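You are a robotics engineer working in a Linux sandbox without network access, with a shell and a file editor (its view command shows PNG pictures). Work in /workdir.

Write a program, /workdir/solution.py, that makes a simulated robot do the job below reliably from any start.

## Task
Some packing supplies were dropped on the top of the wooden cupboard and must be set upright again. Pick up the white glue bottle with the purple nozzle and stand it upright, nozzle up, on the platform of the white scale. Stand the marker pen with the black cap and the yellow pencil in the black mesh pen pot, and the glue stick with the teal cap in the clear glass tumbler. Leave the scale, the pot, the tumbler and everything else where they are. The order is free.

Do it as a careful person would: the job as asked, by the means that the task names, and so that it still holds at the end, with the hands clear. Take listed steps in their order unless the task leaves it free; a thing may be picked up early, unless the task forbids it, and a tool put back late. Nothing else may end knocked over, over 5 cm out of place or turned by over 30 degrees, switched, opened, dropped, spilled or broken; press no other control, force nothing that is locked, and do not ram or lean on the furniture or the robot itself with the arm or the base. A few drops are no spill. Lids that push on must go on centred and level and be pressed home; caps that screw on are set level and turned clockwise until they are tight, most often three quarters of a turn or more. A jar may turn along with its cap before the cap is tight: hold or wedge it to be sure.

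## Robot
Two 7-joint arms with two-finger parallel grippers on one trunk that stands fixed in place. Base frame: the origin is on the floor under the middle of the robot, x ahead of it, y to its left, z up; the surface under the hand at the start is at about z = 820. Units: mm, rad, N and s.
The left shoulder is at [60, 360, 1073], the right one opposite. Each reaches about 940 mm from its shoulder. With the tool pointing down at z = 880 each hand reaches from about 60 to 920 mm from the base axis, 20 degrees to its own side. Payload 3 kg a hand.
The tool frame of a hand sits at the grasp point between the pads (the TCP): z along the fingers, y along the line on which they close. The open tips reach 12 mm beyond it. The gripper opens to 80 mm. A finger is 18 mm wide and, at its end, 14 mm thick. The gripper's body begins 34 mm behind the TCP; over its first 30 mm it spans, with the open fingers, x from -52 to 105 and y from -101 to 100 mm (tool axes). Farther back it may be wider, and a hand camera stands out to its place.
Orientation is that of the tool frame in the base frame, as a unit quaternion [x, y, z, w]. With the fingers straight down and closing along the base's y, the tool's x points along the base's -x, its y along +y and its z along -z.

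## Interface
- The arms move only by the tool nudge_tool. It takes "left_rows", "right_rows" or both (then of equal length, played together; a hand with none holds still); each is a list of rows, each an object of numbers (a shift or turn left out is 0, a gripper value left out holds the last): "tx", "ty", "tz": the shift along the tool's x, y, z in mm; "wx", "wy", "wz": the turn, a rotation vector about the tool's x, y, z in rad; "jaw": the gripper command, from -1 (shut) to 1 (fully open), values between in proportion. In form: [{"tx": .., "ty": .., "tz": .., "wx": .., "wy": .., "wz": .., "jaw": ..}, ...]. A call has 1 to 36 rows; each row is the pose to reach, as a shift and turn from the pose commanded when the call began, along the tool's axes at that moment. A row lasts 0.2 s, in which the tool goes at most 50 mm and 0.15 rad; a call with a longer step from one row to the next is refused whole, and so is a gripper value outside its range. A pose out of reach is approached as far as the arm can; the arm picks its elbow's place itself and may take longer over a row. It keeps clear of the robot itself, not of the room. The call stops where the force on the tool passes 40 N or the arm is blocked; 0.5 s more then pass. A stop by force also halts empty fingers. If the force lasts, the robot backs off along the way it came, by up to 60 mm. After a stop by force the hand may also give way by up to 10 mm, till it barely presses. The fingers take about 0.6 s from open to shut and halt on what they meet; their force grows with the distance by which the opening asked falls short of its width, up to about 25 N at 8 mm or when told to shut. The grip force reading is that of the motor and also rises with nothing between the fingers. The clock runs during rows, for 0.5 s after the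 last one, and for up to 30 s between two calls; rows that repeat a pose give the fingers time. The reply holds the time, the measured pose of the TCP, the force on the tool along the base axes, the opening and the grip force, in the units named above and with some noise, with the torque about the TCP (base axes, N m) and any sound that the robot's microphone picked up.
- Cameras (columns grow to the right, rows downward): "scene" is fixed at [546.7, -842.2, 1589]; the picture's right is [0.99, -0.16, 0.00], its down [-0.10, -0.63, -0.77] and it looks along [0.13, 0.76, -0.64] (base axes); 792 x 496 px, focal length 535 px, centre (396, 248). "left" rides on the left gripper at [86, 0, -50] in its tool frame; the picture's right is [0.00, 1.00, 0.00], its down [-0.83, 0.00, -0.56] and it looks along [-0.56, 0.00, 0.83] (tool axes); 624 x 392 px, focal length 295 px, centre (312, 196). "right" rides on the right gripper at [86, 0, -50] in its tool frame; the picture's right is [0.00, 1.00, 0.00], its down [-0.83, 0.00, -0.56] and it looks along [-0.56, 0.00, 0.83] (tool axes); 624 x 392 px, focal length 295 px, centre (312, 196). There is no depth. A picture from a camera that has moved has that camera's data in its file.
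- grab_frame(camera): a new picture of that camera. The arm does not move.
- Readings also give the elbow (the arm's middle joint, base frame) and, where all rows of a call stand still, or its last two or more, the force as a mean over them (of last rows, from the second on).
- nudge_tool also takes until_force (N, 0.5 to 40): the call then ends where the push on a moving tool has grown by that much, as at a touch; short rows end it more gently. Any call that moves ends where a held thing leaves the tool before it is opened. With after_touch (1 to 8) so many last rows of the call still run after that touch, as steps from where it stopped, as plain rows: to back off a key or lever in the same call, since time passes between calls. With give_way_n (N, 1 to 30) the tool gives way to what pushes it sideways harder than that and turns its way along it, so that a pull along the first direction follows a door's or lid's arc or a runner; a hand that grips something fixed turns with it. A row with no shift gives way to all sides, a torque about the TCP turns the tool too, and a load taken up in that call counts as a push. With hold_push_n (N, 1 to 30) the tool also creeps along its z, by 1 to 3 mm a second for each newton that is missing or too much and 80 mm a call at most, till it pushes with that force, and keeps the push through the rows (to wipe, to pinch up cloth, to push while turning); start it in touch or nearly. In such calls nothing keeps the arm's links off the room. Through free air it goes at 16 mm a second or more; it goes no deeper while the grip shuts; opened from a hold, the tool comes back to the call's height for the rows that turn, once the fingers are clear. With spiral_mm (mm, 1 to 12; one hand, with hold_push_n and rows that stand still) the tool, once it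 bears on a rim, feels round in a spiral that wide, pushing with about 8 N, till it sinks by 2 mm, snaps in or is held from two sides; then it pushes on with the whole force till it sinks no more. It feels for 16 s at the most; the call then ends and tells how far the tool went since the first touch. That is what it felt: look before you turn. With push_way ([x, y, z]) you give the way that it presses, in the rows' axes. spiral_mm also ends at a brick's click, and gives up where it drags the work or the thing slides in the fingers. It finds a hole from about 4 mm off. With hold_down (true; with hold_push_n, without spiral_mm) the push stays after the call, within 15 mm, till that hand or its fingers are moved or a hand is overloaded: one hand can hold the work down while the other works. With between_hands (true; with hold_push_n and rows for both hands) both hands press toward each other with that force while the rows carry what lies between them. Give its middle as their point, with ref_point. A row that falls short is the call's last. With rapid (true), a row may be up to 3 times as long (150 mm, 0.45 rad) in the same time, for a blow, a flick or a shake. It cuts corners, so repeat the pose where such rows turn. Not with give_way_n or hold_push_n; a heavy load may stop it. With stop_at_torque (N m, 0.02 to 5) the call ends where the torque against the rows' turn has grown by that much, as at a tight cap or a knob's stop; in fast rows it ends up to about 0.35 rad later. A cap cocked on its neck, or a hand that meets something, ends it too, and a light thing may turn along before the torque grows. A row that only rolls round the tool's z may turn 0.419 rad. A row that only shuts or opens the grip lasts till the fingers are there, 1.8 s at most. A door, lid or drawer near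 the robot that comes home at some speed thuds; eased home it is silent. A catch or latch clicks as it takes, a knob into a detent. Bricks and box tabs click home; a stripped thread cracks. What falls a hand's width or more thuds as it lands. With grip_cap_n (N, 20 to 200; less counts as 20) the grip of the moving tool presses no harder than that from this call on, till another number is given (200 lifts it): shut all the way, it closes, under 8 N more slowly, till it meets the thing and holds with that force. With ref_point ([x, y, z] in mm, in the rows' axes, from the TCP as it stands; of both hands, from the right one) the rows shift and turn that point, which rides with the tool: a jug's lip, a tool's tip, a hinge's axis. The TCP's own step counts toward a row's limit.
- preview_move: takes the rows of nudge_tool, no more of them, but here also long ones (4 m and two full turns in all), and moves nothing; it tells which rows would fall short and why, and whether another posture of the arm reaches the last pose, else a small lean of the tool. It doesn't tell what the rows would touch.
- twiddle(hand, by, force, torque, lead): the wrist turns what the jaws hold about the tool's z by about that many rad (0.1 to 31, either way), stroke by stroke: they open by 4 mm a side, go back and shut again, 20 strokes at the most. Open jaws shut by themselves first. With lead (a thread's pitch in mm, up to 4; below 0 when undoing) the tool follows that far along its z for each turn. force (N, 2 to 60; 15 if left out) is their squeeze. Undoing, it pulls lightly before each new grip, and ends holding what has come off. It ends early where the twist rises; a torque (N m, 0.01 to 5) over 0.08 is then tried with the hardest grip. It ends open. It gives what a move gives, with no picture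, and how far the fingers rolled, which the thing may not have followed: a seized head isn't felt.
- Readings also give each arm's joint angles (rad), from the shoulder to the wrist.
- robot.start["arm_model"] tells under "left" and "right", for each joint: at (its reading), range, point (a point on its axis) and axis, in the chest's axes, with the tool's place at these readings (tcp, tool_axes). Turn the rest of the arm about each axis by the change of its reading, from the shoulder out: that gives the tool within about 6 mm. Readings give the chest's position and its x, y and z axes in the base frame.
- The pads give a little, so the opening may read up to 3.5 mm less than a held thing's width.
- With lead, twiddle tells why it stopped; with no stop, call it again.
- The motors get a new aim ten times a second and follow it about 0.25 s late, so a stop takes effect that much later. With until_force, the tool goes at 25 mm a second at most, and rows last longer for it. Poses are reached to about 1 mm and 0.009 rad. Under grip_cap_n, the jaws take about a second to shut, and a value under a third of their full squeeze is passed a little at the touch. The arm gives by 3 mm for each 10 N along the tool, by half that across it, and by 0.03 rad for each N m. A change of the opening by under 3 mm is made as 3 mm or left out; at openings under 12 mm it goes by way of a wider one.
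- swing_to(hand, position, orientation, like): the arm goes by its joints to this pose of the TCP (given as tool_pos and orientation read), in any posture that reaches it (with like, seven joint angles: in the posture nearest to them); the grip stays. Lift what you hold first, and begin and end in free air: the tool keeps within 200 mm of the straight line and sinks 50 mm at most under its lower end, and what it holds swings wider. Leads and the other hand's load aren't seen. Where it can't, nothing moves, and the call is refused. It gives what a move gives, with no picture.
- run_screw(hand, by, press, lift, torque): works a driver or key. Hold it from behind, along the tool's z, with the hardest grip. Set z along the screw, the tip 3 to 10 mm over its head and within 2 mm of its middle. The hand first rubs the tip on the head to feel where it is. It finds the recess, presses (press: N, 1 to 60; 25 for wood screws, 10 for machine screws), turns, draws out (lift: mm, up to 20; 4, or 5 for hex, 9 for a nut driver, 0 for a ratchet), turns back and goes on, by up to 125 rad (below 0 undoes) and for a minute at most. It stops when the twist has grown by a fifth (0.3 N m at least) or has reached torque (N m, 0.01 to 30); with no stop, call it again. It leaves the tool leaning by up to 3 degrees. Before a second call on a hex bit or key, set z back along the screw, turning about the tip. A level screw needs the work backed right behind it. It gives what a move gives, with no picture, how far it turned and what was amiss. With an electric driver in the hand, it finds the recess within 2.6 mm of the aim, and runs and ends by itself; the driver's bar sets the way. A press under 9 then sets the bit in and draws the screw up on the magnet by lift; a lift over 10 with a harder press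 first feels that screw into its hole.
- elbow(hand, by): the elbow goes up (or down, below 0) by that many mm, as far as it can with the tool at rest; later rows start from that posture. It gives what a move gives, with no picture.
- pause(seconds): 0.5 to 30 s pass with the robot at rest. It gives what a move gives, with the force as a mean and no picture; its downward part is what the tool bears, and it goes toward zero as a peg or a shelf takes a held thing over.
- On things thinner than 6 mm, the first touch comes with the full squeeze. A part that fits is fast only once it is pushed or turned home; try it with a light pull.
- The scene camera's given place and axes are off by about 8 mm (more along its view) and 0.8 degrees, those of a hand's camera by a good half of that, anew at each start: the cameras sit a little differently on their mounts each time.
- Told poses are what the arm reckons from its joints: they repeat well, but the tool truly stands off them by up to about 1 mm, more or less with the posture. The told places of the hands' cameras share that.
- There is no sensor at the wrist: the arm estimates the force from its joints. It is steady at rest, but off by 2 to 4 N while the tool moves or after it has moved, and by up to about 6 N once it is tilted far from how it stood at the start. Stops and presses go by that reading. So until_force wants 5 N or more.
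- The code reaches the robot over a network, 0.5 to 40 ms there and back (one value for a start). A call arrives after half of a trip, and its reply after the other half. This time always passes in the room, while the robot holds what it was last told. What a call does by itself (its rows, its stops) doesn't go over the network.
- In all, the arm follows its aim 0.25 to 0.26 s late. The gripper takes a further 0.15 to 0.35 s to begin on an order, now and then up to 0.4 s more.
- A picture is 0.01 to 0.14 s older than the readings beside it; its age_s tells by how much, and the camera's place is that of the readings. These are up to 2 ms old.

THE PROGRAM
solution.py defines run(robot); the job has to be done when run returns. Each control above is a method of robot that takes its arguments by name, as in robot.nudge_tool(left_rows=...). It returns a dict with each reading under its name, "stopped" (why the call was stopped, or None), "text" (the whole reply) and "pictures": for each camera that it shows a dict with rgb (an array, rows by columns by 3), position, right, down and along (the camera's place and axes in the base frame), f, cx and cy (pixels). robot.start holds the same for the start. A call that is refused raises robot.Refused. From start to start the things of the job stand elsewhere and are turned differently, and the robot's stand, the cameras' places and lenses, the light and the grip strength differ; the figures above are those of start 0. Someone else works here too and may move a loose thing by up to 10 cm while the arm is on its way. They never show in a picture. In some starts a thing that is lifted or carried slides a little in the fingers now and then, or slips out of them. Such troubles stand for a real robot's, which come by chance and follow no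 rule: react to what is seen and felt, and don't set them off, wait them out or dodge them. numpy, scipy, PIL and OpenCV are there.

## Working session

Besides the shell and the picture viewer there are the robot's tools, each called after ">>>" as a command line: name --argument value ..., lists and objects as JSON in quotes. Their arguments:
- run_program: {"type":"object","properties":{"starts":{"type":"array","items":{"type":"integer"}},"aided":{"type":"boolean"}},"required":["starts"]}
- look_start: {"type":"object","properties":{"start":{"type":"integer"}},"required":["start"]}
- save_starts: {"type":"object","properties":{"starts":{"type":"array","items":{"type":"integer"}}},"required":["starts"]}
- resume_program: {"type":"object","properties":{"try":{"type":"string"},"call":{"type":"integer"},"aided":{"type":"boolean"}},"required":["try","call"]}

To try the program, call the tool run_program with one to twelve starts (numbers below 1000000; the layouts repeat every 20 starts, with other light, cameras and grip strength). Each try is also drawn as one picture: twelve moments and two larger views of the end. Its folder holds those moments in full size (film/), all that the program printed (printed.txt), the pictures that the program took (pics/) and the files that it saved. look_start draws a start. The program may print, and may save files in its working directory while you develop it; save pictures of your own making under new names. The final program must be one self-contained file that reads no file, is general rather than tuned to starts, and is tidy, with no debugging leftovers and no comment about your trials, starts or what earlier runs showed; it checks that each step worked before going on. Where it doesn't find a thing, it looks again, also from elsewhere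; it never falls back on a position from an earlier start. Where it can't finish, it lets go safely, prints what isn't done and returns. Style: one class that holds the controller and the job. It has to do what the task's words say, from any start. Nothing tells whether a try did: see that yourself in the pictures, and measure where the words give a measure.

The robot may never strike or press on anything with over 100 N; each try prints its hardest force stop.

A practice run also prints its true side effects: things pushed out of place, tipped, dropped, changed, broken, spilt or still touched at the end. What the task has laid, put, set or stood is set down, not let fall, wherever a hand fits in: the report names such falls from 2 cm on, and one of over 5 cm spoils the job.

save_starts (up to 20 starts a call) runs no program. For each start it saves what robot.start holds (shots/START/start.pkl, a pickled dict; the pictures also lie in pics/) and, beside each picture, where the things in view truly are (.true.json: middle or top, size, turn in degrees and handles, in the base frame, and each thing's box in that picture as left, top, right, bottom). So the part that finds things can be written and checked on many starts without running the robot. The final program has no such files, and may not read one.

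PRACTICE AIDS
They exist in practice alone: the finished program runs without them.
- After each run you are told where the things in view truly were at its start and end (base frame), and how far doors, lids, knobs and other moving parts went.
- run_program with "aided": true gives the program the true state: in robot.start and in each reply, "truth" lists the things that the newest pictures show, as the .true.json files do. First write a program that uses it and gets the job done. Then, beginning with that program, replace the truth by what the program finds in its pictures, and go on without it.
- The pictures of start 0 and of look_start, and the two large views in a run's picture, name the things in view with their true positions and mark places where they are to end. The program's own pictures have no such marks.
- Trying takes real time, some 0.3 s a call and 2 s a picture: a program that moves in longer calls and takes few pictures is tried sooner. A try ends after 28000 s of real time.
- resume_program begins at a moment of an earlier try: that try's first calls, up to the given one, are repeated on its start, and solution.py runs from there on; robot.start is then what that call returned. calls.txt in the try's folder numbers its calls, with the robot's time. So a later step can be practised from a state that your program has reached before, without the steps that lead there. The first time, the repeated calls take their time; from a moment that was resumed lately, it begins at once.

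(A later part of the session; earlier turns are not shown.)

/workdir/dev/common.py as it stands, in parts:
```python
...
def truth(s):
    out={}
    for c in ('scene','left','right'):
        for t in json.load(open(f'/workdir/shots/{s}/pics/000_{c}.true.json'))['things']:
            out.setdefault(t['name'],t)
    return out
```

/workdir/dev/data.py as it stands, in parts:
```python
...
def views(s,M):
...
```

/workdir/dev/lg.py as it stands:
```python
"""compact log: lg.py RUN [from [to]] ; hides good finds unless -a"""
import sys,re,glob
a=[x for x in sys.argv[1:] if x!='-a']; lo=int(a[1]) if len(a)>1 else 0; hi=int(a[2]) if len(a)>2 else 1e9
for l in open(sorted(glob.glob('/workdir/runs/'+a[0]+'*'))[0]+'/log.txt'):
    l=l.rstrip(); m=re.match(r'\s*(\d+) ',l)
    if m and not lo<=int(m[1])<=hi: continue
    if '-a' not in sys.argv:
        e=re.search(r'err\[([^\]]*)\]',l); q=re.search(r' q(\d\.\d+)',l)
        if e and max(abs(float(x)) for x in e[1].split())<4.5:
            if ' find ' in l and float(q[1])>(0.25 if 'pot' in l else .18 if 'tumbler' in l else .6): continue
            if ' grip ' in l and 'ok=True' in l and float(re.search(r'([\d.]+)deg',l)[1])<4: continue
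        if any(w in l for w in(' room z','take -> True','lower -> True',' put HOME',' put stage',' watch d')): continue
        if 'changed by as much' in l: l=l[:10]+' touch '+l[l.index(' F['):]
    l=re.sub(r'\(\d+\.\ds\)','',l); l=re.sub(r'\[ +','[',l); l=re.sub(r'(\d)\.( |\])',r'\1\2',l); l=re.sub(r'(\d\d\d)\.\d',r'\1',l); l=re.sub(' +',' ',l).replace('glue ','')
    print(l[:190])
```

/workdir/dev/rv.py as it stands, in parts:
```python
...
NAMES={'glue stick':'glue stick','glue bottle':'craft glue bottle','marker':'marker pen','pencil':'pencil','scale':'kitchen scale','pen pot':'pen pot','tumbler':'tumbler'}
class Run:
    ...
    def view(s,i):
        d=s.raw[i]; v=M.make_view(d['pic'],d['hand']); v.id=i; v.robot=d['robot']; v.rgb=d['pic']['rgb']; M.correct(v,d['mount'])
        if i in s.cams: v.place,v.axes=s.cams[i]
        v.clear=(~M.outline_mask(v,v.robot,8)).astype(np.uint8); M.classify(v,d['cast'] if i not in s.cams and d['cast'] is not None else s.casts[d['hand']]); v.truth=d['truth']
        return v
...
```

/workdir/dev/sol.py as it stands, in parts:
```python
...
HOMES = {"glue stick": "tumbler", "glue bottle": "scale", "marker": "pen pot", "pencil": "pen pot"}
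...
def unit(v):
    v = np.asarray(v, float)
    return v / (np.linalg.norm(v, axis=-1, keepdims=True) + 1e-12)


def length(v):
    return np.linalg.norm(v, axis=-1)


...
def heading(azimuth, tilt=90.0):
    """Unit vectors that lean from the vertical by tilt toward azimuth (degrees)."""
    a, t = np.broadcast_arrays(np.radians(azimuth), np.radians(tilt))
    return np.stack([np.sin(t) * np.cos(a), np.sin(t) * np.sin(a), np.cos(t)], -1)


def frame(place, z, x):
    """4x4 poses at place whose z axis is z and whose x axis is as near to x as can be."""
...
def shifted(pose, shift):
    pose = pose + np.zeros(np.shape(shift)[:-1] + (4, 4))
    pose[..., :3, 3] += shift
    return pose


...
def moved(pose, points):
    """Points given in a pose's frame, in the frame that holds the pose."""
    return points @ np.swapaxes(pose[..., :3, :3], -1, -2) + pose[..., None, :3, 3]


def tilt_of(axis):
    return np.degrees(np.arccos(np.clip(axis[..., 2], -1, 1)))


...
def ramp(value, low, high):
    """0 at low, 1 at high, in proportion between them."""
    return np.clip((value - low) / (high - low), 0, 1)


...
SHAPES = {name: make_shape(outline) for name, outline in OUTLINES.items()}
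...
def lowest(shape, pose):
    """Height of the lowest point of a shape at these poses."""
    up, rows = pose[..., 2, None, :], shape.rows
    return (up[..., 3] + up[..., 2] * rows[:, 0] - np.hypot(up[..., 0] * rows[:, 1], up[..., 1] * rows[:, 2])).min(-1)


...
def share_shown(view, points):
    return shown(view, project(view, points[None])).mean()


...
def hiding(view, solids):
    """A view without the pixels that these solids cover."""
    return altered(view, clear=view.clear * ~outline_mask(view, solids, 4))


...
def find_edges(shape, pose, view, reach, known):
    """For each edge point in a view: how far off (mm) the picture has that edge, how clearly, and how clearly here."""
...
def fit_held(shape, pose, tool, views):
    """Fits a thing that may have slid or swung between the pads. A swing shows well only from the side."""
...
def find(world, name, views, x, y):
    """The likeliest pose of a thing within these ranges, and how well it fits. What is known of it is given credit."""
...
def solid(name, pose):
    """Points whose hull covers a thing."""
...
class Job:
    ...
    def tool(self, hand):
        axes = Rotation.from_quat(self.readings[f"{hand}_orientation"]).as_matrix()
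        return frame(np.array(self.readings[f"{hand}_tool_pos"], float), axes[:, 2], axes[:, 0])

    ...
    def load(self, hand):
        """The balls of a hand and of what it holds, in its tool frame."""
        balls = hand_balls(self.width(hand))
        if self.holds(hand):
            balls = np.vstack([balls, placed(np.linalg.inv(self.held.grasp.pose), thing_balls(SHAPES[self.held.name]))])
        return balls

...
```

View /workdir/view/a.png

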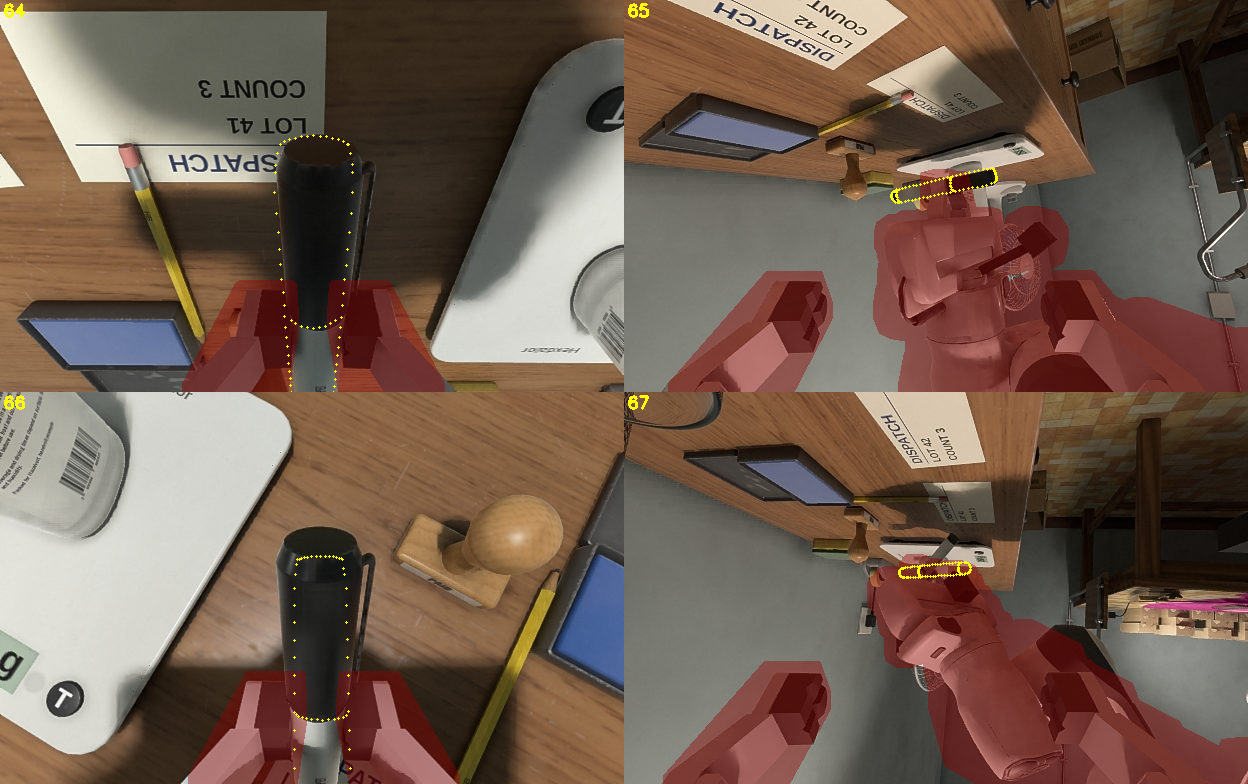

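```bash
cd /workdir/dev; cat t11.py t19.py; cat > t24.py <<'EOF'
from rv import *
R=Run(sys.argv[1]); n=int(sys.argv[2])
r=[r for r in R.recs if r[0]=='grip' and r[1]==n][0][2]; V=[R.view(i) for i in r['ids']]; sh=M.SHAPES[r['held'].name]
P0=r['tool']@np.linalg.inv(r['held'].grasp.pose); f=M.fit
def ff(shape,pose,views,*a,**k):
    P,q=f(shape,pose,views,*a,**k); s=''
    for v in views:
        e=M.find_edges(shape,P,v,3,True)
        if e: s+=' | '+' '.join(f"c{c}:{(e[6]==c).sum()}@{e[5][e[6]==c].mean():.2f}" for c in np.unique(e[6]))+f" z{e[4].mean():.2f}"
    print(f"q{q:.2f} ang{np.degrees(np.arccos(np.clip(P[:3,2]@P0[:3,2],-1,1))):.0f} sh{(P-P0)[:3,3]}",s); return P,q
M.fit=ff; M.fit_held(sh,P0,r['tool'],V)
EOF
timeout 100 python t24.py 017_start139 220
```

```text
"""replay the in-hand fits"""
from rv import *
import time
E=[]
for run in sys.argv[1:]:
  R=Run(run)
  for r in R.recs:
    if r[0]!='grip': continue
    d=r[2]; h=d['held']; V=[R.view(i) for i in d['ids']]; t=V[-1].truth.get(NAMES[h.name]); P0=d['tool']@np.linalg.inv(h.grasp.pose)
    P,q=M.fit_held(M.SHAPES[h.name],P0,d['tool'],V); e0=P0[:3,3]-t['centre']; e=P[:3,3]-t['centre']; a=np.degrees(np.arccos(min(1,P[:3,2]@P0[:3,2])))
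    E.append((np.linalg.norm(e0),np.linalg.norm(e),q))
    if E[-1][1]>4 or q<.5 or a>4: print(run[4:],r[1],h.name[-6:],d['ids'],f'e0 {e0} -> {e} q{q:.2f} {a:.0f}deg')
E=np.array(E); print(len(E),np.median(E,0))
"""compare in-hand fits and finds of the bottle, old (bak/sol_015) against present code: t19.py RUNPREFIXES"""
from rv import *
import importlib.util,os
sp=importlib.util.spec_from_file_location('old','bak/sol_015.py'); O=importlib.util.module_from_spec(sp); sp.loader.exec_module(O)
E=[]
runs=sorted(os.path.basename(p) for a in sys.argv[2:] for p in glob.glob('/workdir/runs/'+a+'*') if os.path.exists(p+'/views.pkl'))
for run in runs:
  try: R=Run(run)
  except Exception as e: continue
  for r in R.recs:
    if r[0]!='grip' or sys.argv[1] not in r[2]['held'].name: continue
    d=r[2]; h=d['held']; V=[R.view(i) for i in d['ids']]; t=V[-1].truth.get(NAMES[h.name]); P0=d['tool']@np.linalg.inv(h.grasp.pose)
    row=[np.linalg.norm(P0[:3,3]-t['centre'])]
    for m in (O,M):
        P,q=m.fit_held(m.SHAPES[h.name],P0,d['tool'],V); row+=[np.linalg.norm(P[:3,3]-t['centre']),q]
    E.append(row)
    if max(row[1],row[3])>4 or min(row[2],row[4])<.5: print(run[4:],r[1],d['ids'],'e0 %.1f old %.1f q%.2f new %.1f q%.2f'%tuple(row),flush=True)
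E=np.array(E); print(len(E),np.round(np.mean(E,0),2).tolist())
q0.58 ang0 sh[-0.   0.3  0.2]  | c0:7@0.69 c1:32@0.51 z1.30 | c0:13@0.39 c1:58@0.82 z0.85
q0.61 ang1 sh[ 1.6  1.7 -0.8]  | c0:11@0.60 c1:32@0.56 z1.30 | c0:13@0.44 c1:57@0.81 z0.84
q0.59 ang3 sh[ 2.7  1.4 -2.4]  | c0:12@0.57 c1:31@0.62 z1.30 | c0:13@0.39 c1:58@0.74 z0.84
q0.62 ang1 sh[ 0.9  1.3 -0.2]  | c0:9@0.69 c1:31@0.56 z1.30 | c0:12@0.43 c1:59@0.83 z0.84
q0.49 ang4 sh[ 7.2  1.2 -2.7]  | c0:12@0.38 c1:30@0.83 z1.30 | c0:14@0.36 c1:56@0.55 z0.83
q0.28 ang3 sh[-22.1   0.7  -1.8]  | c0:17@0.23 c1:42@0.45 z1.30 | c0:7@0.35 c1:66@0.30 z0.89
q0.58 ang4 sh[ 2.6  1.4 -2.4]  | c0:12@0.56 c1:31@0.63 z1.30 | c0:13@0.38 c1:58@0.73 z0.84
q0.58 ang4 sh[ 2.9  1.4 -2.5]  | c0:12@0.57 c1:31@0.64 z1.30 | c0:13@0.37 c1:58@0.72 z0.84
q0.55 ang3 sh[ 2.1  1.3 -2. ]  | c0:12@0.57 c1:31@0.62 z1.30 | c0:13@0.35 c1:58@0.76 z0.84
q0.37 ang3 sh[15.2  1.1 -2.9]  | c0:13@0.16 c1:27@0.70 z1.30 | c0:17@0.43 c1:53@0.36 z0.82
q0.39 ang11 sh[-15.5  -0.5   5.4]  | c0:11@0.49 c1:34@0.37 z1.30 | c0:7@0.51 c1:63@0.30 z0.88
q0.55 ang16 sh[10.5  0.5  2. ]  | c0:5@0.95 c1:31@0.81 z1.30 | c0:10@0.31 c1:43@0.18 z0.85
q0.52 ang16 sh[12.2  0.4  1. ]  | c0:5@0.96 c1:31@0.80 z1.30 | c0:12@0.29 c1:44@0.16 z0.84
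q0.37 ang8 sh[-1.3  0.4 -6.3]  | c0:9@0.18 c1:37@0.42 z1.30 | c0:11@0.48 c1:63@0.50 z0.85
q0.48 ang16 sh[12.1  0.5  1.4]  | c0:6@0.74 c1:31@0.80 z1.30 | c0:12@0.29 c1:44@0.18 z0.84
q0.26 ang6 sh[-22.1   0.4 -11.7]  | c0:21@0.24 c1:45@0.34 z1.30 | c0:19@0.23 c1:68@0.28 z0.89
q0.51 ang25 sh[ -7.2   1.8 -10. ]  | c0:4@0.24 c1:42@0.54 z1.30 | c0:14@0.71 c1:61@0.35 z0.85
q0.39 ang29 sh[ 1.9  0.1 -9.5]  | c0:19@0.44 c1:21@0.41 z1.30 | c0:17@0.61 c1:54@0.24 z0.84
q0.48 ang29 sh[-13.1   1.1  -7.1]  | c0:11@0.27 c1:32@0.64 z1.30 | c0:14@0.72 c1:60@0.37 z0.86
q0.38 ang31 sh[ 10.8  -0.8 -17.9]  | c0:17@0.36 c1:22@0.73 z1.30 | c0:21@0.55 c1:50@0.10 z0.82
q0.45 ang30 sh[-14.8   0.6  -5.1]  | c0:14@0.34 c1:29@0.61 z1.30 | c0:12@0.72 c1:63@0.35 z0.87
q0.55 ang18 sh[11.2  0.2  1.9]  | c0:5@0.96 c1:31@0.80 z1.30 | c0:10@0.30 c1:39@0.17 z0.85
q0.54 ang19 sh[12.1  0.1  1.4]  | c0:6@0.80 c1:31@0.79 z1.30 | c0:12@0.30 c1:39@0.16 z0.85
q0.21 ang16 sh[-8.3  0.5 -0.4]  | c0:8@0.12 c1:35@0.38 z1.30 | c0:6@0.13 c1:52@0.15 z0.88
q0.54 ang19 sh[12.5  0.1  1.4]  | c0:6@0.80 c1:31@0.78 z1.30 | c0:12@0.30 c1:39@0.17 z0.85
q0.27 ang29 sh[-11.    0.6  -5.9]  | c0:16@0.13 c1:35@0.44 z1.30 | c0:11@0.17 c1:40@0.25 z0.90
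q0.43 ang29 sh[-12.6   0.8  -5.7]  | c0:15@0.34 c1:29@0.54 z1.30 | c0:12@0.65 c1:59@0.36 z0.87
q0.41 ang30 sh[  1.4  -0.4 -12.5]  | c0:16@0.38 c1:23@0.62 z1.30 | c0:17@0.66 c1:56@0.15 z0.84
q0.45 ang29 sh[-13.2   0.5  -4.8]  | c0:15@0.35 c1:29@0.53 z1.30 | c0:11@0.65 c1:61@0.38 z0.87
q0.41 ang32 sh[  9.1  -0.2 -18. ]  | c0:16@0.37 c1:24@0.76 z1.30 | c0:22@0.52 c1:51@0.12 z0.82
q0.49 ang34 sh[-16.7  -0.7   3.4]  | c1:17@0.35 z1.30 | c0:9@0.67 c1:52@0.38 z0.86
q0.73 ang41 sh[ 6.7  0.1 11.2]  | c0:5@0.96 c1:29@0.75 z1.30 | c1:27@0.26 z0.89
q0.70 ang39 sh[ 7.5  0.  10.3]  | c0:5@0.96 c1:29@0.76 z1.30 | c0:1@0.19 c1:27@0.24 z0.89
q0.19 ang41 sh[-4.3  0.5  1.1]  | c0:12@0.09 c1:35@0.44 z1.30 | c1:32@0.34 z0.91
q0.62 ang35 sh[8.6 0.1 8.9]  | c0:5@0.96 c1:29@0.77 z1.30 | c0:3@0.07 c1:26@0.21 z0.89
q0.26 ang37 sh[-13.4   0.3  -7.7]  | c0:16@0.17 c1:35@0.47 z1.30 | c0:13@0.15 c1:37@0.30 z0.92
```

```bash
cd /workdir/dev; nproc; free -g | head -2; cat > t25.py <<'EOF'
"""dataset of in-hand fit candidates with per-view statistics: real priors and disturbed ones"""
from rv import *
import os,multiprocessing as mp
cv2.setNumThreads(1)
def stats(shape,P,V):
    out=[]
    for v in V:
        e=M.find_edges(shape,P,v,3,True)
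        out.append({} if not e else {int(c):(int((e[6]==c).sum()),float(e[4][e[6]==c].sum()),float(np.average(e[5][e[6]==c],weights=e[4][e[6]==c]))) for c in np.unique(e[6])})
    return out
def cands(shape,P0,tool,V):
    got=[]; f=M.fit
    def ff(sh,pose,views,*a,**k):
        P,q=f(sh,pose,views,*a,**k); got.append((P,q,stats(sh,P,views))); return P,0.0
    M.fit=ff
    try: M.fit_held(shape,P0,tool,V)
    finally: M.fit=f
    return got
def work(run):
    R=Run(run); rng=np.random.default_rng(1); out=[]
    for r in R.recs:
        if r[0]!='grip': continue
        d=r[2]; h=d['held']; V=[R.view(i) for i in d['ids']]; t=V[-1].truth.get(NAMES[h.name]); tool=d['tool']; P0=tool@np.linalg.inv(h.grasp.pose); sh=M.SHAPES[h.name]
        out.append(dict(run=run,n=r[1],name=h.name,kind='real',P0=P0,tool=tool,true=np.array(t['centre']),good=None,c=cands(sh,P0,tool,V)))
        if np.linalg.norm(P0[:3,3]-t['centre'])<3.5 and rng.random()<.5:
            a=rng.choice([-1,1])*rng.uniform(8,35) if rng.random()<.5 else 0; s=rng.choice([-1,1])*rng.uniform(6,22) if a==0 or rng.random()<.3 else 0
            Q=tool@M.frame(np.zeros(3),M.heading(0,a),(1,0,0))@np.linalg.inv(tool)@P0; Q=M.shifted(Q,s*Q[:3,2])
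            out.append(dict(run=run,n=r[1],name=h.name,kind='swing' if a else 'slide',P0=Q,tool=tool,true=np.array(t['centre']),good=P0,c=cands(sh,Q,tool,V)))
    return out
if __name__=='__main__':
    runs=sorted(os.path.basename(p) for a in sys.argv[1:] for p in glob.glob('/workdir/runs/'+a+'*') if os.path.exists(p+'/views.pkl'))
    with mp.Pool(min(os.cpu_count(),4)) as p: D=sum(p.map(work,runs,1),[])
    pickle.dump(D,open('grips.pkl','wb')); print(len(D))
EOF
OMP_NUM_THREADS=1 OPENBLAS_NUM_THREADS=1 timeout 3000 python t25.py 012 014 015 017 2>&1 | tail
```

```text
2
               total        used        free      shared  buff/cache   available
Mem:               3           0           2           0           1           3
689
```

```bash
cd /workdir/dev; cat > t26.py <<'EOF'
import pickle,numpy as np,sol as M,sys
D=pickle.load(open('grips.pkl','rb'))
def vq(s,shape,unseen=.6):
    if not s: return 0.,0.
    each=[s[c][2] if c in s and s[c][0]>3 else unseen for c in np.unique(shape.colours) if c!=M.PLAIN]; n=sum(v[0] for v in s.values())
    return np.sqrt(max(min(each),0)*max(each)),min(n/30,1)
def vm(s):
    if not s: return 0.,0.
    return sum(v[1]*v[2] for v in s.values())/sum(v[1] for v in s.values()),min(sum(v[0] for v in s.values())/30,1)
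def cur(q,S,sh): return q
def geo(q,S,sh):
    a=np.array([vq(s,sh) for s in S]); w=a[:,1]
    return float(np.exp((w*np.log(np.maximum(a[:,0],.02))).sum()/max(w.sum(),1e-6)))*min(w.sum(),1)
def cap(m):
    def f(q,S,sh): return min([q]+[v+m+(1-w) for v,w in map(vm,S)])
    return f
def mean(q,S,sh):
    a=np.array([vm(s) for s in S]); w=a[:,1]; return .5*q+.5*(w*a[:,0]).sum()/max(w.sum(),1)
def worst(k):
    def f(q,S,sh):
        v=min(v+(1-w) for v,w in map(vm,S)); return q-k*max(q-v,0)
    return f
def pick(d,rule,pen=.1,enough=.7):
    sh=M.SHAPES[d['name']]; spine=np.outer(np.linspace(-1,1,11),sh.half*M.UP); c=d['c']
    sc=[rule(q,S,sh)-(pen*M.ramp(M.length(M.moved(P-d['P0'],spine)).max(),2,15) if i else 0) for i,(P,q,S) in enumerate(c)]
    n=6
    while n<len(c)-4 and max(sc[:n])<enough: n+=5
    idx=list(range(n))+(list(range(len(c)-4,len(c))) if max(sc[:n])<.45 else [])
    k=max(idx,key=lambda i:sc[i]); return (c[k][0] if sc[k]>.4 else d['P0']),sc[k]
def ang(P,Q): return np.degrees(np.arccos(min(1,P[:3,2]@Q[:3,2])))
def report(label,rule,show=False,**k):
    out=label.ljust(10)
    for kind in('real','slide','swing'):
        e=[];bad=0;broke=0;unsure=0
        for d in D:
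            if d['kind']!=kind: continue
            P,q=pick(d,rule,**k); x=M.length(P[:3,3]-d['true']); x0=M.length(d['P0'][:3,3]-d['true']); a=ang(P,d['good']) if d['good'] is not None else 0
            e.append(x); b=x>6 or a>8; bad+=b; br=kind=='real' and x0<4 and (x>6 or ang(P,d['P0'])>8); broke+=br; unsure+=q<=.55
            if show and kind=='real' and (b or br): print(d['run'],d['n'],d['name'],f"e0 {x0:.1f} e {x:.1f} turned {ang(P,d['P0']):.0f} q{q:.2f}")
        out+=f" | {kind} n{len(e)} mean{np.mean(e):.2f} bad{bad} unsure{unsure}"+(f' broke{broke}' if kind=='real' else '')
    print(out,flush=True)
if __name__=='__main__':
    report('cur',cur,True); report('geo',geo); report('mean',mean)
    for m in(.15,.25,.35): report(f'cap{m}',cap(m))
    for k in(.3,.5,.8): report(f'worst{k}',worst(k))
EOF
timeout 550 python t26.py
```

```text
014_start55 59 glue stick e0 9.7 e 9.7 turned 0 q0.36
017_start120 242 glue bottle e0 17.3 e 16.3 turned 15 q0.57
017_start120 393 pencil e0 2.4 e 18.1 turned 1 q0.51
017_start120 399 pencil e0 16.2 e 16.2 turned 0 q0.30
017_start134 322 pencil e0 3.2 e 9.5 turned 0 q0.71
017_start135 94 glue stick e0 1.8 e 6.1 turned 1 q0.50
017_start139 163 glue bottle e0 16.5 e 8.7 turned 6 q0.57
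017_start139 220 marker e0 1.3 e 13.2 turned 41 q0.63
017_start139 226 marker e0 11.2 e 12.1 turned 2 q0.70
017_start139 234 marker e0 12.0 e 11.5 turned 0 q0.78
017_start139 242 marker e0 10.6 e 10.2 turned 0 q0.73
cur        | real n504 mean2.28 bad11 unsure66 broke4 | slide n142 mean2.95 bad12 unsure37 | swing n43 mean3.04 bad4 unsure10
geo        | real n504 mean2.22 bad9 unsure93 broke2 | slide n142 mean4.22 bad24 unsure61 | swing n43 mean6.22 bad10 unsure15
mean       | real n504 mean2.22 bad7 unsure55 broke1 | slide n142 mean2.46 bad6 unsure38 | swing n43 mean3.03 bad4 unsure14
cap0.15    | real n504 mean2.18 bad7 unsure75 broke0 | slide n142 mean2.90 bad11 unsure40 | swing n43 mean3.06 bad4 unsure13
cap0.25    | real n504 mean2.23 bad9 unsure66 broke2 | slide n142 mean2.89 bad11 unsure39 | swing n43 mean3.07 bad4 unsure10
cap0.35    | real n504 mean2.26 bad10 unsure66 broke3 | slide n142 mean2.95 bad12 unsure37 | swing n43 mean3.07 bad4 unsure10
worst0.3   | real n504 mean2.20 bad7 unsure83 broke0 | slide n142 mean2.86 bad11 unsure49 | swing n43 mean3.02 bad4 unsure15
worst0.5   | real n504 mean2.27 bad9 unsure99 broke1 | slide n142 mean3.06 bad14 unsure56 | swing n43 mean3.07 bad4 unsure17
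worst0.8   | real n504 mean2.30 bad10 unsure130 broke2 | slide n142 mean3.74 bad23 unsure61 | swing n43 mean3.32 bad4 unsure21
```

```bash
cd /workdir/dev; cat > t27.py <<'EOF'
from t26 import *
def blend(a,b):
    def f(q,S,sh):
        v=np.array([vm(s) for s in S]); w=v[:,1]; m=(w*v[:,0]).sum()/max(w.sum(),1); lo=(v[:,0]+1-w).min()
        return (1-a-b)*q+a*m+b*min(lo,m)
    return f
report('mean',mean,True)
for a,b in((.7,0),(1,0),(.35,.15),(.3,.3),(.5,.2),(0,.5),(0,.35)): report(f'{a},{b}',blend(a,b))
report('pen.13',mean,pen=.13); report('en.75',mean,enough=.75); report('en.65',mean,enough=.65)
EOF
timeout 550 python t27.py
```

```text
017_start120 399 pencil e0 16.2 e 16.2 turned 0 q0.25
017_start131 154 marker e0 4.3 e 27.2 turned 23 q0.68
017_start135 265 pencil e0 1.4 e 7.1 turned 2 q0.51
017_start139 163 glue bottle e0 16.5 e 7.4 turned 4 q0.57
017_start139 226 marker e0 11.2 e 12.1 turned 2 q0.66
017_start139 234 marker e0 12.0 e 10.1 turned 0 q0.75
017_start139 242 marker e0 10.6 e 10.2 turned 0 q0.68
mean       | real n504 mean2.22 bad7 unsure55 broke1 | slide n142 mean2.46 bad6 unsure38 | swing n43 mean3.03 bad4 unsure14
0.7,0      | real n504 mean2.22 bad7 unsure51 broke1 | slide n142 mean2.50 bad6 unsure40 | swing n43 mean3.59 bad6 unsure13
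1,0        | real n504 mean2.36 bad11 unsure53 broke2 | slide n142 mean2.80 bad8 unsure39 | swing n43 mean4.24 bad6 unsure16
0.35,0.15  | real n504 mean2.21 bad7 unsure65 broke1 | slide n142 mean2.48 bad6 unsure45 | swing n43 mean3.05 bad4 unsure15
0.3,0.3    | real n504 mean2.21 bad7 unsure75 broke1 | slide n142 mean2.68 bad9 unsure50 | swing n43 mean3.48 bad5 unsure17
0.5,0.2    | real n504 mean2.22 bad7 unsure63 broke1 | slide n142 mean2.55 bad7 unsure47 | swing n43 mean3.59 bad6 unsure16
0,0.5      | real n504 mean2.23 bad8 unsure93 broke0 | slide n142 mean2.88 bad12 unsure56 | swing n43 mean3.07 bad4 unsure17
0,0.35     | real n504 mean2.24 bad8 unsure84 broke0 | slide n142 mean2.89 bad12 unsure51 | swing n43 mean3.04 bad4 unsure16
pen.13     | real n504 mean2.20 bad7 unsure63 broke0 | slide n142 mean2.95 bad12 unsure51 | swing n43 mean3.48 bad5 unsure19
en.75      | real n504 mean2.22 bad7 unsure55 broke1 | slide n142 mean2.47 bad6 unsure38 | swing n43 mean3.00 bad4 unsure14
en.65      | real n504 mean2.22 bad7 unsure55 broke1 | slide n142 mean2.46 bad6 unsure38 | swing n43 mean3.04 bad4 unsure14
```

```bash
cd /workdir/dev; cat > t28.py <<'EOF'
from t26 import *
def show(run,n,top=4):
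    for d in D:
        if d['run']==run and d['n']==n and d['kind']=='real':
            sh=M.SHAPES[d['name']]; print(run,n,d['name'])
            rows=[(mean(q,S,sh),i,q,P,S) for i,(P,q,S) in enumerate(d['c'])]
            near=min(rows,key=lambda r:M.length(r[3][:3,3]-d['true']))
            for m,i,q,P,S in [rows[0],near]+sorted(rows,key=lambda r:-r[0])[:top]:
                print(f"  #{i} m{m:.2f} q{q:.2f} e{M.length(P[:3,3]-d['true']):.0f} a{ang(P,d['P0']):.0f}",' | '.join(' '.join(f"c{c}:{v[0]}@{v[2]:.2f}" for c,v in s.items()) for s in S))
show('017_start131',154); show('017_start135',265,2); show('017_start139',163,2);show('017_start139',226,2); show('017_start120',393,2)
EOF
timeout 550 python t28.py
```

```text
017_start131 154 marker
  #0 m0.53 q0.56 e4 a0 c0:5@0.81 c1:33@0.49 | c0:12@0.65 c1:34@0.38
  #2 m0.64 q0.64 e1 a5 c0:7@0.59 c1:33@0.50 | c0:18@0.77 c1:36@0.76
  #35 m0.78 q0.71 e27 a23 c0:2@1.00 c1:31@0.85 | 
  #33 m0.78 q0.71 e27 a27 c0:2@1.00 c1:31@0.84 | 
  #31 m0.73 q0.68 e28 a36 c0:2@0.83 c1:30@0.76 | 
  #5 m0.71 q0.70 e9 a5 c0:6@0.63 c1:33@0.80 | c0:23@0.73 c1:36@0.66
017_start135 265 pencil
  #0 m0.31 q0.33 e1 a0 c4:29@0.62 c6:30@0.19 | c4:14@0.00 c6:21@0.31
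  #0 m0.31 q0.33 e1 a0 c4:29@0.62 c6:30@0.19 | c4:14@0.00 c6:21@0.31
  #3 m0.56 q0.63 e7 a2 c4:27@0.70 c6:30@0.37 | c4:14@0.57 c6:21@0.34
  #6 m0.54 q0.65 e5 a3 c4:27@0.71 c6:30@0.38 | c4:3@0.00 c6:22@0.34
017_start139 163 glue bottle
  #0 m0.27 q0.24 e16 a0 c0:25@0.47 c2:28@0.32 | c0:53@0.36 c2:40@0.02
  #33 m0.30 q0.25 e5 a35 c0:29@0.56 c2:20@0.42 | c0:48@0.33 c2:41@0.02
  #1 m0.67 q0.67 e7 a4 c0:40@0.45 c2:35@0.97 | c0:60@0.53 c2:38@0.83
  #2 m0.66 q0.66 e7 a4 c0:44@0.43 c2:34@0.97 | c0:60@0.53 c2:38@0.85
017_start139 226 marker
  #0 m0.63 q0.69 e11 a0 c0:5@0.99 c1:29@0.49 | 
  #5 m0.42 q0.28 e5 a1 c0:8@0.10 c1:34@0.67 | 
  #2 m0.67 q0.72 e12 a2 c0:6@0.90 c1:30@0.57 | 
  #0 m0.63 q0.69 e11 a0 c0:5@0.99 c1:29@0.49 | 
017_start120 393 pencil
  #0 m0.25 q0.26 e2 a0 c4:25@0.42 c6:30@0.12 | c4:18@0.16 c6:29@0.27
  #6 m0.47 q0.50 e1 a8 c4:25@0.86 c6:30@0.27 | c4:4@0.26 c6:21@0.30
  #4 m0.49 q0.61 e18 a1 c4:30@0.71 c6:30@0.31 | c4:14@0.23 c6:22@0.21
  #6 m0.47 q0.50 e1 a8 c4:25@0.86 c6:30@0.27 | c4:4@0.26 c6:21@0.30
```

```bash
cd /workdir/dev; cat > t27.py <<'EOF'
from t26 import *
def meanU(u,a=.5,n=30):
    def f(q,S,sh):
        v=[]
        for s in S:
            k=sum(x[0] for x in s.values()); w=min(k/n,1); v.append(w*vm(s)[0]+(1-w)*u)
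        return (1-a)*q+a*np.mean(v)
    return f
def padded(u,m,a=.5):
    def f(q,S,sh):
        v=[]
        for s in S:
            k=sum(x[0] for x in s.values()); v.append((k*vm(s)[0]+m*u)/(k+m))
        return (1-a)*q+a*np.mean(v)
    return f
for u in(.2,.3,.4): report(f'U{u}',meanU(u),u==.3)
report('U.3 a.65',meanU(.3,.65)); report('U.3 n50',meanU(.3,.5,50))
for u,m,a in((.3,5,.5),(.3,10,.5),(.3,10,.65),(.2,5,.5),(.35,5,.5)): report(f'P{u},{m},{a}',padded(u,m,a))
EOF
timeout 550 python t27.py
```

```text
U0.2       | real n504 mean2.16 bad6 unsure61 broke1 | slide n142 mean2.64 bad8 unsure39 | swing n43 mean3.57 bad6 unsure14
017_start120 399 pencil e0 16.2 e 16.2 turned 0 q0.25
017_start135 265 pencil e0 1.4 e 7.1 turned 2 q0.51
017_start139 163 glue bottle e0 16.5 e 7.4 turned 4 q0.57
017_start139 226 marker e0 11.2 e 12.1 turned 2 q0.58
017_start139 234 marker e0 12.0 e 11.0 turned 1 q0.64
017_start139 242 marker e0 10.6 e 10.2 turned 0 q0.60
U0.3       | real n504 mean2.16 bad6 unsure59 broke1 | slide n142 mean2.64 bad8 unsure39 | swing n43 mean3.57 bad6 unsure14
U0.4       | real n504 mean2.17 bad6 unsure58 broke1 | slide n142 mean2.56 bad7 unsure39 | swing n43 mean3.11 bad5 unsure14
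U.3 a.65   | real n504 mean2.15 bad6 unsure58 broke1 | slide n142 mean2.59 bad7 unsure41 | swing n43 mean3.59 bad6 unsure14
U.3 n50    | real n504 mean2.18 bad6 unsure72 broke1 | slide n142 mean2.71 bad9 unsure45 | swing n43 mean3.00 bad4 unsure15
P0.3,5,0.5 | real n504 mean2.16 bad6 unsure63 broke1 | slide n142 mean2.55 bad7 unsure46 | swing n43 mean3.56 bad6 unsure15
P0.3,10,0.5 | real n504 mean2.16 bad6 unsure79 broke1 | slide n142 mean2.71 bad9 unsure54 | swing n43 mean3.46 bad5 unsure19
P0.3,10,0.65 | real n504 mean2.14 bad6 unsure90 broke1 | slide n142 mean2.85 bad10 unsure61 | swing n43 mean3.58 bad6 unsure20
P0.2,5,0.5 | real n504 mean2.17 bad6 unsure69 broke1 | slide n142 mean2.63 bad8 unsure48 | swing n43 mean3.56 bad6 unsure17
P0.35,5,0.5 | real n504 mean2.16 bad6 unsure63 broke1 | slide n142 mean2.55 bad7 unsure45 | swing n43 mean3.56 bad6 unsure15
```

```bash
cd /workdir/dev; python lg.py 017_start134 205 262 -a | cut -c1-150; python lg.py 017_start136 135 165 -a | cut -c1-150; python lg.py 017_start135 210 275 | cut -c1-150
```

```text
210 383s grip v[60, 61] ok=True q0.60 moved[-0 -0.2 0 ] 0.1deg tilt90 err[-1 -3.6 -2 ] tt4 w16.0 
210 383s lower -> True dz-1.4
211 383s TRUE marker pen moved [0 0 -2] to [667, 83.0, 829] tilt 0
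215 388s find marker v[62, 63] q0.93 [668 80.3 830] t90 err[1 -2.7 1.3] tt0 
215 388s PLAN marker c4: r s46 phi57 w17/43 g0.9 [t33 cam^ c5.1] @[668 80.3 830] -> HOME r s46 phi57 w17/31 g0.9 [t49 camv c13.5] @[821 -190 892] 
221 403s find marker v[64] q1.00 [666 82.9 830] t90 err[-0.5 -0.1 1.3] tt0 
223 406s TRUE marker pen moved [-42 41 0] to [625, 124, 829] tilt 0
225 410s find marker v[65] q0.75 [623 123 830] t90 err[-1.2 -0.3 1.3] tt0 
235 423s find marker v[66, 67, 68] q0.94 [625 123 830] t90 err[-0 -0.8 1.3] tt0 
235 423s take -> False w43.7 F[0.6, 0.9, 0.5]
235 423s PLAN marker c4: r s-12 phi77 w17/31 g0.0 [t13 cam^ c5.1] @[625 123 830] -> stage r s-12 phi77 w17/43 g0.0 [t13 cam^ c19.8] @[646 -280 830] 
240 441s find marker v[69] q0.93 [624 123 830] t90 err[-0.3 -1 1.3] tt0 
244 448s find marker v[70] q0.94 [624 123 830] t90 err[-0.5 -0.6 1.3] tt0 
248 453s INHAND [-13.4 -1 4.7] w16.0 g27.4 z964
248 460s take -> True w16.0 F[0.4, -0.3, 1.0]
248 460s put stage r s-12 phi77 w17/43 g0.0 [t13 cam^ c1.9] @[646 -280 830] 
251 466s watch d364 el32 side0.42 
254 467s grip v[71, 72] ok=True q0.69 moved[-0.9 0.7 -2.9] 1.5deg tilt91 err[-1.3 -0.2 -0.5] tt2 w16.0 
254 467s put stage r s-13 phi78 w17/43 g0.0 [t12 cam^ c1.6] @[646 -280 830] 
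260 476s grip v[73, 74] ok=True q0.73 moved[0.1 0.3 0.6] 0.4deg tilt90 err[-1.1 0.4 -0.4] tt2 w16.0 
260 476s lower -> True dz-1.4
147 242s PLAN bottle c4: r s-50 phi90 w66/80 g2.2 [t0 cam^ c10.5] @[719 -558 842] -> stage r s-50 phi90 w66/80 g2.2 [t0 cam^ c25.2] @[688 -380 842] 
151 253s find bottle v[47] q0.85 [718 -560 842] t90 err[0.8 -1.5 1.7] tt90 
153 255s TRUE craft bottle moved [-3 -30 0] to [715, -589, 841] tilt 90
155 259s find bottle v[48] q0.96 [715 -591 842] t90 err[0.9 -2.2 1.7] tt90 
161 266s find bottle v[49, 50] q1.05 [715 -589 842] t90 err[0.7 -0.8 1.7] tt90 
161 266s take -> False w80.1 F[0.0, 0.9, 0.2]
161 266s PLAN bottle c4: r s-30 phi77 w65/80 g3.2 [t16 camv c13.3] @[715 -589 842] -> HOME r s-30 phi77 w65/80 g3.2 [t77 cam^ c21.8] @[713 49 927] 
165 277s find bottle v[51] q1.06 [716 -590 842] t90 err[1.4 -1.8 1.7] tt90 
222 392s INHAND [37.7 -1.5 25 ] w19.0 g41.7 z965
227 408s grip v[64, 65] ok=True q0.56 moved[4.8 -2.8 1.7] 0.6deg tilt8 err[5.3 -1.8 0.8] tt83 w19.0 
227 408s find pen pot v[64] q0.44 [943 -404 820] t0 err[4 -7.2] tt0 
230 418s touch F[0.8, -2.6, -1.4] z937
234 419s TRUE marker pen moved [16 -7 -2] to [954, -404, 890] tilt 69
238 425s PLAN pencil c4: r s55 phi77 w8/34 g1.0 [t13 camv c2.7] @[719 -110 824] -> HOME r s55 phi77 w8/34 g1.0 [t69 cam^ c15.1] @[924 -401 908] 
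250 449s touch F[-0.8, 0.4, 0.3] z834
252 449s TRUE pencil moved [0 0 0] to [717, -110, 824] tilt 17
253 451s INHAND [-49.9 -0.2 22.7] w5.3 g41.7 z958
259 466s find pen pot v[72] q0.62 [941 -403 820] t0 err[1.8 -6 ] tt0 
262 477s touch F[1.9, -4.6, -1.1] z964
265 478s find pen pot v[74] q0.15 [941 -403 820] t0 err[2.8 -6 ] tt0 
266 478s TRUE pencil moved [21 -11 -14] to [946, -414, 895] tilt 55
270 483s REVIEW
```

```bash
cd /workdir/dev; cat > t29.py <<'EOF'
"""homes in the views taken while a thing is held over them: false alarms and noticed moves, with and without view filter"""
from rv import *
import os,multiprocessing as mp,collections
cv2.setNumThreads(1)
def work(run):
    R=Run(run); W=None; out=[]; rng=np.random.default_rng(0)
    for r in R.recs:
        if 'world' in r[2]: W=r[2]['world']
        if r[0]!='grip': continue
        name=r[2]['held'].name; n=M.HOMES[name]; P=r[2]['tool']@np.linalg.inv(r[2]['held'].grasp.pose); k=W.poses[n]
        if np.linalg.norm((P-k)[:2,3])>45: continue
        V=[M.hiding(R.view(i),[M.solid(name,P)]) for i in r[2]['ids']]; pl=k[:3,3]; low=M.lowest(M.SHAPES[name],P)-W.z<35
        t=V[-1].truth.get(NAMES[n])
        if np.linalg.norm(pl[:2]-t['centre'][:2])>10: continue
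        F=[v for v in V if M.share_shown(v,M.solid(n,k))>.6 and M.tilt_of(M.unit(v.place-pl))<65]
        F2=[v for v in V if M.tilt_of(M.unit(v.place-pl))<65]
        row=[run,r[1],n,low]
        for U in (V,F,F2):
            if not U: row+=[(1,4)]; continue
            W.poses[n]=k; e=np.linalg.norm(M.find(W,n,U,*np.add.outer(pl[:2],(-115,115)))[0][:3,3]-pl); seen=0
            for far in (25,45,70,100):
                if n=='scale': seen+=1; continue
                W.poses[n]=M.shifted(k,M.heading(rng.uniform(0,360))*far); p=W.poses[n][:3,3]
                seen+=np.linalg.norm(M.find(W,n,U,*np.add.outer(p[:2],(-115,115)))[0][:3,3]-p)>12
            row+=[(e>12,seen)]
        W.poses[n]=k; out.append(row)
    return out
if __name__=='__main__':
    runs=sorted(os.path.basename(p) for a in sys.argv[1:] for p in glob.glob('/workdir/runs/'+a+'*') if os.path.exists(p+'/views.pkl'))
    with mp.Pool(2) as p: D=sum(p.map(work,runs,1),[])
    G=collections.defaultdict(list)
    for r in D: G[r[2],r[3]].append(r[4:])
    for k,v in sorted(G.items()):
        v=np.array(v,float); print(k,len(v),'alarms all/filtered/steep',v[:,:,0].sum(0),'noticed',(v[:,:,1].mean(0)/4).round(2).tolist())
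    print([r[:2] for r in D if r[2]=='pen pot' and r[4][0]])
EOF
OMP_NUM_THREADS=1 OPENBLAS_NUM_THREADS=1 timeout 570 python t29.py 012 014 015 017 2>&1 | tail
```

```text
('pen pot', np.False_) 74 alarms all/filtered/steep [0. 0. 0.] noticed [0.98, 1.0, 0.98]
('pen pot', np.True_) 73 alarms all/filtered/steep [ 4. 15.  4.] noticed [0.99, 1.0, 0.98]
('scale', np.False_) 43 alarms all/filtered/steep [10. 29. 10.] noticed [1.0, 1.0, 1.0]
('scale', np.True_) 41 alarms all/filtered/steep [ 0. 34.  0.] noticed [1.0, 1.0, 1.0]
('tumbler', np.False_) 38 alarms all/filtered/steep [0. 0. 0.] noticed [1.0, 0.99, 1.0]
('tumbler', np.True_) 38 alarms all/filtered/steep [12. 24. 12.] noticed [0.94, 0.96, 0.98]
[['014_start59', 241], ['014_start59', 272], ['017_start135', 233], ['017_start139', 307]]
```

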